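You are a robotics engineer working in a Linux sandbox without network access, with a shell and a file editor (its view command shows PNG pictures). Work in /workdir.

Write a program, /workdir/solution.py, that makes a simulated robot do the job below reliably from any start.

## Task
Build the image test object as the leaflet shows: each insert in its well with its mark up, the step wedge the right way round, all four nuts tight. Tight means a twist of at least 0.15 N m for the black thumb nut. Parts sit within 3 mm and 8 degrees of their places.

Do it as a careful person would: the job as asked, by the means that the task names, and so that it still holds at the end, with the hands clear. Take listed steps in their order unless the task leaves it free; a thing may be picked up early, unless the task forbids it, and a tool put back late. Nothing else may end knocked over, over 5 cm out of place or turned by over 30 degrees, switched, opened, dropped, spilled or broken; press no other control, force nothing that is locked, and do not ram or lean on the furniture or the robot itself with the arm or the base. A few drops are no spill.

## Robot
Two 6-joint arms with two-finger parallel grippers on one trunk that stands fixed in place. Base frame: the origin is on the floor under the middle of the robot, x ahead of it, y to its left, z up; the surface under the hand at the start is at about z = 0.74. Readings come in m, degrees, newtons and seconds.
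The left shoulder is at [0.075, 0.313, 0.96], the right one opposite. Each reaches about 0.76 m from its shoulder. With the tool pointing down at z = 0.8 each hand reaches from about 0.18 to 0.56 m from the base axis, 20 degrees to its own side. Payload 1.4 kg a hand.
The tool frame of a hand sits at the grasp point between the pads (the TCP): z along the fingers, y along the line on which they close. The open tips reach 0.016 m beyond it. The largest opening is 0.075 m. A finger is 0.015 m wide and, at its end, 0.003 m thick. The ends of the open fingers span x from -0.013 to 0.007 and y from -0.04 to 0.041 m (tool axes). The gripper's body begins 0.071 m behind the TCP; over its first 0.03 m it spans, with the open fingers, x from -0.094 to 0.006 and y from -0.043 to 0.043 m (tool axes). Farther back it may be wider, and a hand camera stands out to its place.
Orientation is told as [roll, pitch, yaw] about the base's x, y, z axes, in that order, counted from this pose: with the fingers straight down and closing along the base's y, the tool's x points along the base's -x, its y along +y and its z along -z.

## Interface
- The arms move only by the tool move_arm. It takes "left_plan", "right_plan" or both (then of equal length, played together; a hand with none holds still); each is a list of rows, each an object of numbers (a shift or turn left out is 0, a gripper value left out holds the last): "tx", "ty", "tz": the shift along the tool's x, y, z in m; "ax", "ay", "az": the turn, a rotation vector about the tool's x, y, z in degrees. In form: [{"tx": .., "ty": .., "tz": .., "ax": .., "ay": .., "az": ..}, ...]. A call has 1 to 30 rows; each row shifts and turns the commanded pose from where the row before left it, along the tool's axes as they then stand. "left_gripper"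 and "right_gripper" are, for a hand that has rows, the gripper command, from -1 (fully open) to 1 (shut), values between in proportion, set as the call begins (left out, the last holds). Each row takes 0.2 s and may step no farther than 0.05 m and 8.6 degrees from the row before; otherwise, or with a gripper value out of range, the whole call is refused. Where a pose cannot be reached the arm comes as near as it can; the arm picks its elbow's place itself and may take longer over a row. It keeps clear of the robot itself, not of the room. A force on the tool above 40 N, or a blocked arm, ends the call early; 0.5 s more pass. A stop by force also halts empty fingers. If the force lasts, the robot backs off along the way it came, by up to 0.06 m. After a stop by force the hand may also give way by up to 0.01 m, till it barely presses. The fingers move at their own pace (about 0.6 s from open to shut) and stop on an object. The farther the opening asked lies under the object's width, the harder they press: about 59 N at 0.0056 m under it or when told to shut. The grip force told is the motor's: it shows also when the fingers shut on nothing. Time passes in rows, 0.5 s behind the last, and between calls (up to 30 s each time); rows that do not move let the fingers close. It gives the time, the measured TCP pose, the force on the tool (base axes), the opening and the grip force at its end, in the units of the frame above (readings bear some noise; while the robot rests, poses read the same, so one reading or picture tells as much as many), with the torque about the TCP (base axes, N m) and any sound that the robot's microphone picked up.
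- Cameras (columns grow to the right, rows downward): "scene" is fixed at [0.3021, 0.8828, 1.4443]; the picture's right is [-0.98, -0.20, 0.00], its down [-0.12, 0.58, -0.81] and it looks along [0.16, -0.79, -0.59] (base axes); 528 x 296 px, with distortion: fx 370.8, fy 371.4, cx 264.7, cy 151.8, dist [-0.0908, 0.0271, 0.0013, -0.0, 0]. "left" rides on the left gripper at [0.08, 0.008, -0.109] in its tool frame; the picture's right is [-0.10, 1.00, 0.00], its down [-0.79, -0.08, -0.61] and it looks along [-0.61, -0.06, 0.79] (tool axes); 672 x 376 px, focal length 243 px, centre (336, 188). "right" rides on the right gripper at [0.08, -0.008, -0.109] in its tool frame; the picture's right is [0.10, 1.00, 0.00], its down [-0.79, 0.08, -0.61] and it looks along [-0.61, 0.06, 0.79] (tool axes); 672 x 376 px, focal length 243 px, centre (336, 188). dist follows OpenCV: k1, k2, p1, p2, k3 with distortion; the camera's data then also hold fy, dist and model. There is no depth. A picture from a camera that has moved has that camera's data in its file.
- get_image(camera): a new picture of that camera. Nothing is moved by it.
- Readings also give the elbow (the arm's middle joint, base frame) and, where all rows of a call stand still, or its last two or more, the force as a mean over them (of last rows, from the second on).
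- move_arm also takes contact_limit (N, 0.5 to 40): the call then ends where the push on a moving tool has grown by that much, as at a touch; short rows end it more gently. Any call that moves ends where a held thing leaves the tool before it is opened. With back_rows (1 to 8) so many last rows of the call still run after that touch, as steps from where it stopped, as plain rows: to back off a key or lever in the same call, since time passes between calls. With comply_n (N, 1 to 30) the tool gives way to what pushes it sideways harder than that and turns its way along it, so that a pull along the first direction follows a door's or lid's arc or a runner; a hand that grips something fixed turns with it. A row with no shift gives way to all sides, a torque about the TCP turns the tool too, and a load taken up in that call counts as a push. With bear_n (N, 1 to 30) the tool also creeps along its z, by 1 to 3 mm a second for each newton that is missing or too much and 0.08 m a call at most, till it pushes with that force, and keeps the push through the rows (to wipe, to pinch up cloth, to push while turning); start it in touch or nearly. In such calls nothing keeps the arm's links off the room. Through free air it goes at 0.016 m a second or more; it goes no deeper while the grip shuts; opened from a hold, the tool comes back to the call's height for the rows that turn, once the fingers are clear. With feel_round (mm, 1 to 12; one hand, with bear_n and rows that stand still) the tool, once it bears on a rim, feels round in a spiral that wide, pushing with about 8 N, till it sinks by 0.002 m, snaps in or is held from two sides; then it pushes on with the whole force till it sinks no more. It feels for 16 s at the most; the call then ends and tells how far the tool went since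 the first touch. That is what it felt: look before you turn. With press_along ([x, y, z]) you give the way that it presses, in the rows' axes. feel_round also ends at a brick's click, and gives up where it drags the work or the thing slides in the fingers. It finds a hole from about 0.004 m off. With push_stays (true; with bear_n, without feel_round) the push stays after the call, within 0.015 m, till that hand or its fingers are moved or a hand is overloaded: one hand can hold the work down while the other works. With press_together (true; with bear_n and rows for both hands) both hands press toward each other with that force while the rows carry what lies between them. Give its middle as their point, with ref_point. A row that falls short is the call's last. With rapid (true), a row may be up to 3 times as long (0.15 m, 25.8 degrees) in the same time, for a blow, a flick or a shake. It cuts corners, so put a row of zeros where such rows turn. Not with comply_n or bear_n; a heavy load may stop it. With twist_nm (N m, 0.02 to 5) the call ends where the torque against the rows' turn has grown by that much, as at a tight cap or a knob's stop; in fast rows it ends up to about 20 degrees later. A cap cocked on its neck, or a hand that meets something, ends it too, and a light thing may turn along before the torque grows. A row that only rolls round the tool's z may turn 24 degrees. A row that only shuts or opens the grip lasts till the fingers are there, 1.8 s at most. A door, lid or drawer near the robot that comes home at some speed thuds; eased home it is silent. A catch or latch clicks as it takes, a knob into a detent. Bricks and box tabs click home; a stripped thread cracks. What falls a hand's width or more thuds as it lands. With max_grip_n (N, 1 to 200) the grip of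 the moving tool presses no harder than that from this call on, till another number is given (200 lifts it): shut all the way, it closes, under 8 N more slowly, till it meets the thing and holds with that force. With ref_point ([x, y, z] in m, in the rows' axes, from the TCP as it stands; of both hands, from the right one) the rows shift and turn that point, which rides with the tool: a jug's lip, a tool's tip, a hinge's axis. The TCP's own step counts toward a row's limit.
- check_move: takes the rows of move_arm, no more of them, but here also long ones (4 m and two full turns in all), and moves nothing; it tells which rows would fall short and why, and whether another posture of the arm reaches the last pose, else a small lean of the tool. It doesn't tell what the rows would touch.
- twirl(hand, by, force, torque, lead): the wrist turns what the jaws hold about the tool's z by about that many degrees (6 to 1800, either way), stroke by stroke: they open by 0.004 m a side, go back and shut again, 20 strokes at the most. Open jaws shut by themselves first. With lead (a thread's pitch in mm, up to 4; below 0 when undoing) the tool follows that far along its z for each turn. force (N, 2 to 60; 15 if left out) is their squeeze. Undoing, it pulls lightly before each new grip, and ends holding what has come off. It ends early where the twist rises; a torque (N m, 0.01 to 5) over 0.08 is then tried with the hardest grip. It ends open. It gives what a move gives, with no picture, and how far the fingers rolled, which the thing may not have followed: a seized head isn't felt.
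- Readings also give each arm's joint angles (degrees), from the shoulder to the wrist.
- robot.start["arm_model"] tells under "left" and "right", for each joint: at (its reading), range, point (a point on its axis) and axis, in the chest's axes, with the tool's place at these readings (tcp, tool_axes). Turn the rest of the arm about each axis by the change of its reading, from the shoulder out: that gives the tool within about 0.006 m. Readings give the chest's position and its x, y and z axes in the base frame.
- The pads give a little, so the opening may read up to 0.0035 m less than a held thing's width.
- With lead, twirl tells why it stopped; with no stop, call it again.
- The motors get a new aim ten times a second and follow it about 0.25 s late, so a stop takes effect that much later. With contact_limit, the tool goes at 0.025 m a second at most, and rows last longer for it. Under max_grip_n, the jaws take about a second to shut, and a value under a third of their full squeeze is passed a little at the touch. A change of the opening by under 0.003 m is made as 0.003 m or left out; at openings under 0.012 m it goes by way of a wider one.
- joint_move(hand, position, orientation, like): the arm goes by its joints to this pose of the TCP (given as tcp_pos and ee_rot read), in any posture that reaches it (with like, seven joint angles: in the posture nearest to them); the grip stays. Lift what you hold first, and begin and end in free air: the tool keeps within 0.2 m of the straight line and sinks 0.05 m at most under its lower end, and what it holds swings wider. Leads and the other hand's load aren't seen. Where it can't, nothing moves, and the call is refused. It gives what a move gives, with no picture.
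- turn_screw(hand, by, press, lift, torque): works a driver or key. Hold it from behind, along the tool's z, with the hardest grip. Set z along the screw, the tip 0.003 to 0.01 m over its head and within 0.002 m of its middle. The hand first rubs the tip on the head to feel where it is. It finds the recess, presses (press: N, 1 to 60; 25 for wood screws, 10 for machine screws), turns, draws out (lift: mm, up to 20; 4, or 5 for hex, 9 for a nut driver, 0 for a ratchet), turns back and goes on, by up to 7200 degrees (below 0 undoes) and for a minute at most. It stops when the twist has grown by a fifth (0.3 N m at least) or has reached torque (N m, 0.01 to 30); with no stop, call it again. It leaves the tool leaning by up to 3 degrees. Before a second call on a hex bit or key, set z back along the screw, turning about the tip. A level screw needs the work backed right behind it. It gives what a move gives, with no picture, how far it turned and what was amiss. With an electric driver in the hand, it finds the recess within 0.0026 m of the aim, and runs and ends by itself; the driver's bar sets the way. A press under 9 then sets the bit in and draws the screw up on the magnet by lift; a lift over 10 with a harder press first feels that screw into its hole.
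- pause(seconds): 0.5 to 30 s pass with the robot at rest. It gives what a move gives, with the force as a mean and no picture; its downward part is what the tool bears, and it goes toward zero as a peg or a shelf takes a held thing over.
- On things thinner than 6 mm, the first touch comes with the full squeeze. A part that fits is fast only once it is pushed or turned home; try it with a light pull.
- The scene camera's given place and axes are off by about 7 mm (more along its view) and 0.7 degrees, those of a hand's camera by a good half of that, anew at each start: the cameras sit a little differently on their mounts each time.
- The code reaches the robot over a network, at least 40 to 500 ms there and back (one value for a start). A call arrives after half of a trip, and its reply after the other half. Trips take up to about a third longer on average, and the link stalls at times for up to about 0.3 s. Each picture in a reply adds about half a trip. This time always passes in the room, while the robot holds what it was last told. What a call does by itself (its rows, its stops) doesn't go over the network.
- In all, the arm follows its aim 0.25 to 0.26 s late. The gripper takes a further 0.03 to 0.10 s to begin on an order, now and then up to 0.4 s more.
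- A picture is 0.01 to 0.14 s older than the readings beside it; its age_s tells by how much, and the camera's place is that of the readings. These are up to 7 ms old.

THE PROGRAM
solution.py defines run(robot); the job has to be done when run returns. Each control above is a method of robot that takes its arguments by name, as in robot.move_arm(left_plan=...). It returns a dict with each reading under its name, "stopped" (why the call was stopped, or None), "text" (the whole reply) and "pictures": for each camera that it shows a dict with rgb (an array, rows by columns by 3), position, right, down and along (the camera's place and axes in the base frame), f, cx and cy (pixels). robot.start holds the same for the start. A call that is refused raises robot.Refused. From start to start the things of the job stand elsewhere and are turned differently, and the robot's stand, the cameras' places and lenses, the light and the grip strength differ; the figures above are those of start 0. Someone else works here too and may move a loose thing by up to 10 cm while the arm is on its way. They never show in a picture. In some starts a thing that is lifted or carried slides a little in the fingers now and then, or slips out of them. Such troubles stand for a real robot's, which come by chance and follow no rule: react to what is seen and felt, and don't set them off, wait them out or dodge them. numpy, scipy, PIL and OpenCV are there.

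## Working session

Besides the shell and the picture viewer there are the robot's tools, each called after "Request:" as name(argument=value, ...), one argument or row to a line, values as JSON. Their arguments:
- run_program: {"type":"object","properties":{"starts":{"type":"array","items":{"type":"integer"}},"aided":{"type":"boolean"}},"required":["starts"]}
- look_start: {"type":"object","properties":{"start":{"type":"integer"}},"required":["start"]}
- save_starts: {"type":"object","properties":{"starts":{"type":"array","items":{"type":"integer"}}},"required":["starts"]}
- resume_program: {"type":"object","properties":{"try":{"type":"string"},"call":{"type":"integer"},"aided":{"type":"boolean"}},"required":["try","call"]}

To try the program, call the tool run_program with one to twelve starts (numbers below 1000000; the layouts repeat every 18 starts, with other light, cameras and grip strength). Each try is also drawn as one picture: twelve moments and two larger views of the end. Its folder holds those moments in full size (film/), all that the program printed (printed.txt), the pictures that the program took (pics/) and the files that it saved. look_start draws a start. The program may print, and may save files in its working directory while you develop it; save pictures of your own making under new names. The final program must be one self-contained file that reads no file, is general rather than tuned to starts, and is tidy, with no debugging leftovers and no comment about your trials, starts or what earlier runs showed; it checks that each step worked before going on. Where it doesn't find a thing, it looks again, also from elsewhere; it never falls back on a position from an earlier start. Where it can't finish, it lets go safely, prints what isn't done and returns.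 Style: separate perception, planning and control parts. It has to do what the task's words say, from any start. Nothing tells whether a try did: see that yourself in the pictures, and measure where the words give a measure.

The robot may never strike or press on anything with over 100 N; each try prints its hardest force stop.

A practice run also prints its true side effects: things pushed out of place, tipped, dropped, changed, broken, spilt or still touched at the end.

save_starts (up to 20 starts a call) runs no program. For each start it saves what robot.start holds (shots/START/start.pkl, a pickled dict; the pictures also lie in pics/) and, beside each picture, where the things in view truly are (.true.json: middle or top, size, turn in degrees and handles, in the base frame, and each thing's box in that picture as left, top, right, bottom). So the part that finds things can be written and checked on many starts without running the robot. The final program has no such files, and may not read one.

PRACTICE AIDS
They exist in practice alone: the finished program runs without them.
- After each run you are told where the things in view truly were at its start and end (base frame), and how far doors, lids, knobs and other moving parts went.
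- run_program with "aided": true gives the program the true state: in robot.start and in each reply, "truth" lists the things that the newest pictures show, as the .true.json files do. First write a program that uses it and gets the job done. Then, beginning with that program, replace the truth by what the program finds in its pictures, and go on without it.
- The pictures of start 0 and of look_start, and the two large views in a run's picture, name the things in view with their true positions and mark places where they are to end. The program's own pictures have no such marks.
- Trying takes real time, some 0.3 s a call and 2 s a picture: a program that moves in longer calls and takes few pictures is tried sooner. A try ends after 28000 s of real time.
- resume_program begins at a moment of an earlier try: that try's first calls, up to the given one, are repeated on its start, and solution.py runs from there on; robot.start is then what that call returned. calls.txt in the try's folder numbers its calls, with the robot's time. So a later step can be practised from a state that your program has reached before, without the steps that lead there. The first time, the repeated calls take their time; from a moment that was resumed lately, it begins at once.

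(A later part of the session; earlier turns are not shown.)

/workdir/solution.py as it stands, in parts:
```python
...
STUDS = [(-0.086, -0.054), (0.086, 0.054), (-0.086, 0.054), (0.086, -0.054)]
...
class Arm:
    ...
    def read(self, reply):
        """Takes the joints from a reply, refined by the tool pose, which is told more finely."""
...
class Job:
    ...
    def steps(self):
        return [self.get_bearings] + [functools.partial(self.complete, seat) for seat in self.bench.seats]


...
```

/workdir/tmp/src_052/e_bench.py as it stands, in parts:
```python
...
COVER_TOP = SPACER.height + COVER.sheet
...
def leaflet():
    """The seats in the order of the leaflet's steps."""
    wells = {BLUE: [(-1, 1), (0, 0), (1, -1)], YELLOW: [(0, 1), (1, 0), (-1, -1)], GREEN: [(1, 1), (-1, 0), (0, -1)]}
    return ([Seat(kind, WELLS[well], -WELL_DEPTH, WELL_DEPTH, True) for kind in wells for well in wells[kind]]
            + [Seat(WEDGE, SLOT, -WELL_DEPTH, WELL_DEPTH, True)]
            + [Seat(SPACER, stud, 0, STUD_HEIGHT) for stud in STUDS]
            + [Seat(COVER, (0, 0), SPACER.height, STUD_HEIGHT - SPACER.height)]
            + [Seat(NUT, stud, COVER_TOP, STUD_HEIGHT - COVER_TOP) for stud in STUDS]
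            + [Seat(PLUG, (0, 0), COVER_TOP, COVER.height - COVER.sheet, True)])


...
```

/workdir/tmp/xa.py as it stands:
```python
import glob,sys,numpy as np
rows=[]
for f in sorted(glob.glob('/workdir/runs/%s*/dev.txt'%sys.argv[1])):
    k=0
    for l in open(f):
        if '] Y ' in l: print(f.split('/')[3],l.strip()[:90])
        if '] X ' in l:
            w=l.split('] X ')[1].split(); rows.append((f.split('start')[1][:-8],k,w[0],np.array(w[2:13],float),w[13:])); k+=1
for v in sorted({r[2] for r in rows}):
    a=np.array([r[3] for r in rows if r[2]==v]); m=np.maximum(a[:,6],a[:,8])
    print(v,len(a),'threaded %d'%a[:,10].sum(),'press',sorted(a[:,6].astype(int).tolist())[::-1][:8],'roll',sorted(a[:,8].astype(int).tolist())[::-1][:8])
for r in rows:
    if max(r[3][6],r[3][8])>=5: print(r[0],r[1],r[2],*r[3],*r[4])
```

Request:
run_program(
  starts=[70002,76053,92189,320110],
  aided=true,
)

```text
start 70002: the program ran to its end; ended at 1148 s after 621 calls; force stops 0; side effects: ip nut is still touched; picture: runs/060_start70002/film.png
truly, at the start (base frame, m): pink insert plate middle [0.534, 0.039, 0.766], turned 111.0 degrees; blue fibre insert middle [0.545, 0.29, 0.758], turned -90.0 degrees; yellow speck insert middle [0.649, 0.356, 0.758], turned -90.0 degrees; green mass insert middle [0.597, 0.224, 0.758], turned -90.0 degrees; green mass insert middle [0.649, 0.29, 0.758], turned -90.0 degrees; blue fibre insert middle [0.597, 0.356, 0.758], turned -90.0 degrees; yellow speck insert middle [0.545, 0.224, 0.758], turned -90.0 degrees; yellow speck insert middle [0.597, 0.29, 0.758], turned -90.0 degrees; green mass insert middle [0.545, 0.356, 0.758], turned -90.0 degrees; blue fibre insert middle [0.649, 0.224, 0.758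], turned -90.0 degrees; step wedge middle [0.441, 0.254, 0.758], turned 0.0 degrees; clear cover plate middle [0.545, -0.176, 0.753], turned 0.0 degrees; red contrast plug middle [0.282, -0.231, 0.751], turned 0.0 degrees; white spacer middle [0.493, 0.356, 0.753], turned -90.0 degrees; white spacer middle [0.493, 0.29, 0.753], turned -90.0 degrees; white spacer middle [0.493, 0.224, 0.753], turned -90.0 degrees
truly, at the end (base frame, m): pink insert plate middle [0.361, -0.012, 0.766], turned 99.0 degrees; blue fibre insert middle [0.332, -0.071, 0.764], turned 90.0 degrees; green mass insert middle [0.319, 0.004, 0.764], turned -158.0 degrees; green mass insert middle [0.401, -0.022, 0.764], turned 177.0 degrees; blue fibre insert middle [0.395, 0.015, 0.764], turned -71.0 degrees; yellow speck insert middle [0.325, -0.034, 0.764], turned -115.0 degrees; yellow speck insert middle [0.357, 0.01, 0.764], turned 171.0 degrees; green mass insert middle [0.369, -0.066, 0.764], turned -175.0 degrees; blue fibre insert middle [0.364, -0.027, 0.764], turned -80.0 degrees; step wedge middle [0.352, 0.047, 0.764], turned 98.0 degrees; clear cover plate middle [0.36, -0.012, 0.788], turned 99.0 degrees; red contrast plug middle [0.282, -0.231, 0.751], turned 0.0 degrees; white spacer middle [0.401, 0.082, 0.77], turned -135.0 degrees; white spacer middle [0.294, 0.066, 0.77], turned -130.0 degrees; white spacer middle [0.427, -0.088, 0.77], turned -116.0 degrees; white spacer middle [0.32, -0.105, 0.77], turned 158.0 degrees

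start 76053: the program ran to its end; ended at 1114 s after 614 calls; force stops 0; side effects: ip nut is still touched; picture: runs/060_start76053/film.png
truly, at the start (base frame, m): pink insert plate middle [0.456, -0.005, 0.766], turned 179.0 degrees; blue fibre insert middle [0.545, 0.29, 0.758], turned -90.0 degrees; yellow speck insert middle [0.649, 0.356, 0.758], turned -90.0 degrees; green mass insert middle [0.597, 0.224, 0.758], turned -90.0 degrees; green mass insert middle [0.649, 0.29, 0.758], turned -90.0 degrees; blue fibre insert middle [0.597, 0.356, 0.758], turned -90.0 degrees; yellow speck insert middle [0.545, 0.224, 0.758], turned -90.0 degrees; yellow speck insert middle [0.597, 0.29, 0.758], turned -90.0 degrees; green mass insert middle [0.545, 0.356, 0.758], turned -90.0 degrees; blue fibre insert middle [0.649, 0.224, 0.758], turned -90.0 degrees; step wedge middle [0.441, 0.254, 0.758], turned 0.0 degrees; clear cover plate middle [0.545, -0.176, 0.753], turned 0.0 degrees; red contrast plug middle [0.253, -0.242, 0.751], turned 144.0 degrees; white spacer middle [0.493, 0.356, 0.753], turned -90.0 degrees; white spacer middle [0.493, 0.29, 0.753], turned -90.0 degrees; white spacer middle [0.493, 0.224, 0.753], turned -90.0 degrees
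truly, at the end (base frame, m): pink insert plate middle [0.349, -0.009, 0.766], turned 99.0 degrees; blue fibre insert middle [0.319, -0.069, 0.764], turned 112.0 degrees; yellow speck insert middle [0.395, -0.057, 0.764], turned -117.0 degrees; green mass insert middle [0.308, 0.006, 0.764], turned -160.0 degrees; green mass insert middle [0.389, -0.019, 0.764], turned -148.0 degrees; blue fibre insert middle [0.382, 0.019, 0.764], turned 104.0 degrees; yellow speck insert middle [0.314, -0.031, 0.764], turned -112.0 degrees; yellow speck insert middle [0.346, 0.013, 0.764], turned 178.0 degrees; green mass insert middle [0.357, -0.063, 0.764], turned -116.0 degrees; blue fibre insert middle [0.351, -0.025, 0.764], turned -68.0 degrees; step wedge middle [0.34, 0.049, 0.764], turned 99.0 degrees; clear cover plate middle [0.349, -0.01, 0.788], turned -81.0 degrees; red contrast plug middle [0.253, -0.242, 0.751], turned 144.0 degrees; white spacer middle [0.389, 0.085, 0.77], turned -130.0 degrees; white spacer middle [0.282, 0.067, 0.77], turned -108.0 degrees; white spacer middle [0.416, -0.086, 0.77], turned -137.0 degrees

start 92189: the program ran to its end; ended at 1005 s after 567 calls; force stops 0; side effects: ip nut is still touched; picture: runs/060_start92189/film.png
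truly, at the start (base frame, m): pink insert plate middle [0.472, 0.034, 0.766], turned -105.0 degrees; blue fibre insert middle [0.545, 0.29, 0.758], turned -90.0 degrees; yellow speck insert middle [0.649, 0.356, 0.758], turned -90.0 degrees; green mass insert middle [0.597, 0.224, 0.758], turned -90.0 degrees; green mass insert middle [0.649, 0.29, 0.758], turned -90.0 degrees; blue fibre insert middle [0.597, 0.356, 0.758], turned -90.0 degrees; yellow speck insert middle [0.545, 0.224, 0.758], turned -90.0 degrees; yellow speck insert middle [0.597, 0.29, 0.758], turned -90.0 degrees; green mass insert middle [0.545, 0.356, 0.758], turned -90.0 degrees; blue fibre insert middle [0.649, 0.224, 0.758], turned -90.0 degrees; step wedge middle [0.441, 0.254, 0.758], turned 0.0 degrees; clear cover plate middle [0.545, -0.176, 0.753], turned 0.0 degrees; red contrast plug middle [0.345, -0.203, 0.751], turned 143.0 degrees; white spacer middle [0.493, 0.356, 0.753], turned -90.0 degrees; white spacer middle [0.493, 0.29, 0.753], turned -90.0 degrees; white spacer middle [0.493, 0.224, 0.753], turned -90.0 degrees
truly, at the end (base frame, m): pink insert plate middle [0.331, -0.003, 0.766], turned -99.0 degrees; blue fibre insert middle [0.378, 0.045, 0.764], turned -89.0 degrees; yellow speck insert middle [0.302, 0.057, 0.764], turned -175.0 degrees; green mass insert middle [0.366, -0.03, 0.764], turned 173.0 degrees; green mass insert middle [0.296, 0.019, 0.764], turned 174.0 degrees; blue fibre insert middle [0.29, -0.018, 0.764], turned -107.0 degrees; yellow speck insert middle [0.372, 0.008, 0.764], turned -18.0 degrees; yellow speck insert middle [0.328, -0.025, 0.764], turned -173.0 degrees; green mass insert middle [0.34, 0.051, 0.764], turned -43.0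 degrees; blue fibre insert middle [0.334, 0.013, 0.764], turned -112.0 degrees; step wedge middle [0.322, -0.061, 0.764], turned -100.0 degrees; clear cover plate middle [0.331, -0.002, 0.788], turned 81.0 degrees; red contrast plug middle [0.345, -0.203, 0.751], turned 143.0 degrees; white spacer middle [0.265, -0.078, 0.77], turned -131.0 degrees; white spacer middle [0.371, -0.096, 0.77], turned -156.0 degrees; white spacer middle [0.292, 0.091, 0.77], turned -155.0 degrees

start 320110: the program ran to its end; ended at 1103 s after 540 calls; force stops 0; side effects: none; picture: runs/060_start320110/film.png
truly, at the start (base frame, m): pink insert plate middle [0.508, 0.04, 0.766], turned -106.0 degrees; blue fibre insert middle [0.549, 0.284, 0.758], turned -89.0 degrees; yellow speck insert middle [0.652, 0.351, 0.758], turned -89.0 degrees; green mass insert middle [0.602, 0.218, 0.758], turned -89.0 degrees; green mass insert middle [0.653, 0.285, 0.758], turned -89.0 degrees; blue fibre insert middle [0.6, 0.35, 0.758], turned -89.0 degrees; yellow speck insert middle [0.55, 0.218, 0.758], turned -89.0 degrees; yellow speck insert middle [0.601, 0.284, 0.758], turned -89.0 degrees; green mass insert middle [0.548, 0.35, 0.758], turned -89.0 degrees; blue fibre insert middle [0.654, 0.219, 0.758], turned -89.0 degrees; step wedge middle [0.445, 0.246, 0.758], turned 1.0 degrees; clear cover plate middle [0.545, -0.176, 0.753], turned 0.0 degrees; red contrast plug middle [0.33, -0.315, 0.751], turned 53.0 degrees; white spacer middle [0.496, 0.349, 0.753], turned -89.0 degrees; white spacer middle [0.497, 0.283, 0.753], turned -89.0 degrees; white spacer middle [0.498, 0.217, 0.753], turned -89.0 degrees
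truly, at the end (base frame, m): pink insert plate middle [0.343, -0.01, 0.766], turned -68.0 degrees; blue fibre insert middle [0.358, 0.055, 0.764], turned -56.0 degrees; yellow speck insert middle [0.287, 0.026, 0.764], turned -146.0 degrees; green mass insert middle [0.387, -0.016, 0.764], turned -153.0 degrees; green mass insert middle [0.302, -0.01, 0.764], turned -126.0 degrees; blue fibre insert middle [0.316, -0.044, 0.764], turned 92.0 degrees; yellow speck insert middle [0.372, 0.019, 0.764], turned -8.0 degrees; yellow speck insert middle [0.351, -0.03, 0.764], turned -149.0 degrees; green mass insert middle [0.323, 0.04, 0.764], turned -170.0 degrees; blue fibre insert middle [0.338, 0.005, 0.764], turned -72.0 degrees; step wedge middle [0.365, -0.064, 0.764], turned -67.0 degrees; clear cover plate middle [0.342, -0.009, 0.788], turned 112.0 degrees; red contrast plug middle [0.33, -0.315, 0.751], turned 53.0 degrees; white spacer middle [0.326, -0.11, 0.77], turned 172.0 degrees; white spacer middle [0.425, -0.069, 0.77], turned -130.0 degrees; white spacer middle [0.261, 0.049, 0.77], turned -126.0 degrees
FAILED Setback('stopped in row 8 (right hand): the held thing left the tool')
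```

```bash
cd /workdir; cp tmp/solution_052.py solution.py; python3 tmp/xa.py 060 | cut -c1-110
```

```text
060_start320110 [540 1103s] Y stopped in row 8 (right hand): the held thing left the tool
I 23 threaded 22 press [9, 7, 7, 7, 6, 4, 4, 4] roll [4, 1, 1, 1, 1, 1, 1, 1]
O 23 threaded 17 press [9, 8, 7, 6, 5, 4, 4, 3] roll [8, 7, 3, 1, 1, 1, 1, 1]
P 11 threaded 10 press [8, 7, 5, 2, 2, 1, 0, 0] roll [7, 1, 1, 1, 1, 1, 1, 1]
Q 11 threaded 10 press [10, 7, 6, 5, 4, 1, 1, 1] roll [1, 1, 1, 1, 1, 1, 1, 1]
320110 3 P 0.5 0.7 5.4 -0.2 0.2 -1.6 7.0 24.0 1.0 3.0 1.0 26.8 1.3
320110 5 I 0.3 -0.8 5.3 -0.0 -3.6 -2.6 7.0 27.0 0.0 0.0 1.0 28.1 2.1
320110 6 I 1.2 -1.5 3.9 -1.0 1.7 -4.0 6.0 22.0 1.0 7.0 1.0 26.6 1.7
320110 11 O -0.7 -0.1 3.9 -3.4 -1.0 -2.4 9.0 40.0 1.0 6.0 1.0 26.4 1.3
70002 0 P -2.2 -1.0 1.4 0.5 -1.5 -3.1 8.0 15.0 1.0 1.0 1.0 30.0 1.9
70002 1 O -0.3 -0.7 2.5 2.0 -0.4 -3.4 1.0 4.0 8.0 16.0 1.0 29.1 2.6
70002 12 Q 0.6 1.5 4.4 0.7 -2.1 -4.3 10.0 29.0 0.0 0.0 1.0 28.4 1.9
70002 15 O -0.3 -1.7 3.8 -0.2 -1.0 -4.6 8.0 18.0 1.0 2.0 1.0 28.1 2.4
70002 17 I -0.1 -0.1 4.4 -0.7 0.6 -2.8 7.0 27.0 1.0 1.0 1.0 27.9 2.3
76053 0 O -0.0 -2.6 2.6 1.0 1.2 -2.6 0.0 0.0 7.0 27.0 1.0 29.1 1.8
76053 1 I -0.2 2.2 6.2 0.2 -0.7 -4.1 9.0 19.0 1.0 1.0 1.0 26.9 1.6
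76053 2 Q -0.1 -0.3 3.2 -1.9 0.6 -3.1 7.0 25.0 1.0 6.0 1.0 26.5 1.1
76053 4 O -0.4 -0.9 4.1 1.2 -1.4 -2.3 5.0 14.0 0.0 0.0 1.0 27.5 1.9
76053 10 P -0.4 -1.1 3.8 -1.2 -0.2 -3.7 5.0 13.0 1.0 3.0 1.0 28.3 1.7
76053 12 I 0.0 2.0 3.6 -0.4 -1.0 -4.0 7.0 30.0 1.0 2.0 1.0 25.3 2.1
76053 17 Q 1.6 0.8 4.2 -0.3 1.5 -4.2 6.0 23.0 1.0 1.0 1.0 27.9 2.1
92189 4 O -0.4 0.9 3.3 -1.9 1.1 -1.6 6.0 27.0 0.0 0.0 0.0 30.9 2.0
92189 7 P 1.8 1.0 5.9 0.9 2.4 0.3 0.0 0.0 7.0 19.0 1.0 30.0 1.0
92189 13 Q -1.4 -0.8 3.3 0.3 -4.6 1.4 5.0 12.0 0.0 0.0 0.0 26.9 1.6
92189 15 O 0.1 1.3 7.4 -2.1 -1.2 0.1 7.0 30.0 0.0 0.0 0.0 30.6 2.5
```

```bash
cd /workdir && ls; ls *.png tmp/*.png 2>/dev/null; grep -rn -i "leaflet" --include=*.md --include=*.txt . 2>/dev/null | grep -v "^./runs" | head; grep -n "STUDS" src/*.py | cut -c1-150
```

```text
__pycache__
build.py
core0.py
dev.py
devlog.py
dl.py
ev
kin.py
lg
mont.py
pics
r
runs
shots
show.py
sl
solution.py
src
start0
tmp
vis.py
xs
tmp/m.png
tmp/m2.png
tmp/s0_left.png
tmp/s0_right.png
tmp/s0_scene.png
tmp/scenes_a.png
tmp/scenes_b.png
./src/head.txt:1:"""Builds the image test object as its leaflet shows.
./src/head.txt:4:them slides the plate within reach. Then the parts go on in the leaflet's order: nine inserts, the
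./NOTES.md:2:Leaflet (slot on the right = plate +x, seen from above): 1 plate; 2 blue x3 (top-left, centre, bottom-right; line drawn "/" 45deg); 3 yellow (top-mid, mid-right, bottom-left); 4 green (top-right, mid-left, bottom-mid); 5 wedge (high end seems at top); 6 spacers; 7 cover; 8 nuts; 9 red plug in cover collar.
./NOTES.md:3:Leaflet: base edge x~0.71, y -0.1..0.31 (start 0), leans back 60deg from horizontal.
./NOTES.md:11:Plate +y (away from CHEST WALL text) = leaflet top = wedge HIGH end.
./tmp/src_044/head.txt:1:"""Builds the image test object as its leaflet shows.
./tmp/src_044/head.txt:4:them slides the plate within reach. Then the parts go on in the leaflet's order: nine inserts, the
./tmp/src_049/head.txt:1:"""Builds the image test object as its leaflet shows.
./tmp/src_049/head.txt:4:them slides the plate within reach. Then the parts go on in the leaflet's order: nine inserts, the
./tmp/src_037/head.txt:1:"""Builds the image test object as its leaflet shows.
src/c_plate.py:13:STUDS = [(-0.086, -0.054), (0.086, 0.054), (-0.086, 0.054), (0.086, -0.054)]
src/c_plate.py:41:    posts = np.array([(x, y, STUD_RADIUS, STUD_HEIGHT) for x, y in STUDS]
src/d_parts.py:298:    holes = np.array([(x, y, -0.0035) for x, y in STUDS])
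src/e_bench.py:29:            + [Seat(SPACER, stud, 0, STUD_HEIGHT) for stud in STUDS]
src/e_bench.py:31:            + [Seat(NUT, stud, COVER_TOP, STUD_HEIGHT - COVER_TOP) for stud in STUDS]
src/e_bench.py:131:            rows += [(*apply(plate, (*stud, 0))[:2], 0, 0, 0, STUD_RADIUS, PLATE_TOP + STUD_HEIGHT) for stud in STUDS]
src/e_bench.py:166:        return np.linalg.norm(apply(inverse(self.plate), frame[:3, 3])[:2] - STUDS, axis=1).min() < 0.01
src/i_job.py:9:OVER_STUDS = STUD_HEIGHT + 0.008
src/i_job.py:140:        self.approach(arm, lambda: shifted(bench.plate @ hold, UP * (OVER_STUDS + WELL_DEPTH)), opening)
src/i_job.py:230:        high = max(OVER_STUDS - seat.frame[2, 3] + kind.height / 2, seat.depth + 0.009)
```

```bash
cd /workdir; sed -n '1,16p' src/c_plate.py | cut -c1-140; grep -n "^BLUE\|^YELLOW\|^GREEN" -A1 src/d_parts.py | cut -c1-170
```

```text
from b_edges import *
# ----------------------------------------------------------------------------
# Perception: the pink plate (+x toward its slot, +y away from its chest wall side)
# ----------------------------------------------------------------------------

TABLE = 0.74
PLATE_TOP = 0.76
PLATE_HALF = np.array([0.1, 0.0675])
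PLATE_CORNERS = box(*np.outer(PLATE_HALF, (-1, 1)), (0,))
WELL_RADIUS, WELL_DEPTH = 0.0115, 0.01
WELLS = {(column, row): (-0.016 + 0.038 * column, 0.038 * row) for column in (-1, 0, 1) for row in (-1, 0, 1)}
SLOT, SLOT_HALF = (0.05925, 0.0), (0.00875, 0.03675)
STUDS = [(-0.086, -0.054), (0.086, 0.054), (-0.086, 0.054), (0.086, -0.054)]
STUD_RADIUS, STUD_HEIGHT = 0.003, 0.031
TABLE_COLOUR = np.array([0.72, 1.3, 0.98])
WORK_CENTRE = np.array([0.45, 0.0, PLATE_TOP])
361:BLUE = Insert("blue insert", (0.04, 0.21, 0.75), (-0.6, -0.4, 0), repeats=2, mark_yaw=45)
362:YELLOW = Insert("yellow insert", (0.6, 0.39, 0.01), (0.25, 0.25, -1), repeats=5)
363:GREEN = Insert("green insert", (0.05, 0.78, 0.17), (-0.5, 0, -0.5))
364-SPACER = Round("spacer", 0.008, 0.018, 0.006, GREY_HUE, WHITE, bore=0.0034)
```

```bash
cd /workdir && python3 - <<'EOF'
p='src/e_bench.py'; s=open(p).read()
a='STUD_HEIGHT - COVER_TOP) for stud in STUDS]'; assert s.count(a)==1
s=s.replace(a,'STUD_HEIGHT - COVER_TOP) for stud in sorted(STUDS, reverse=True)]')
a='''    """The seats in the order of the leaflet's steps."""'''; assert s.count(a)==1
s=s.replace(a,'''    """The seats in the order of the leaflet's steps. The nuts begin farthest from the loose inserts."""''')
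open(p,'w').write(s)
EOF
echo '{}' > tmp/cfg.json; python3 build.py final; diff solution.py tmp/solution_052.py; awk 'length>120' solution.py | wc -l; cp solution.py tmp/solution_061.py; python3 -c "
s=[400014+3011*k for k in range(12)]
print(s,[x%18 for x in s])"
```

```text
971c971
<     """The seats in the order of the leaflet's steps. The nuts begin farthest from the loose inserts."""
---
>     """The seats in the order of the leaflet's steps."""
977c977
<             + [Seat(NUT, stud, COVER_TOP, STUD_HEIGHT - COVER_TOP) for stud in sorted(STUDS, reverse=True)]
---
>             + [Seat(NUT, stud, COVER_TOP, STUD_HEIGHT - COVER_TOP) for stud in STUDS]
0
[400014, 403025, 406036, 409047, 412058, 415069, 418080, 421091, 424102, 427113, 430124, 433135] [0, 5, 10, 15, 2, 7, 12, 17, 4, 9, 14, 1]
```

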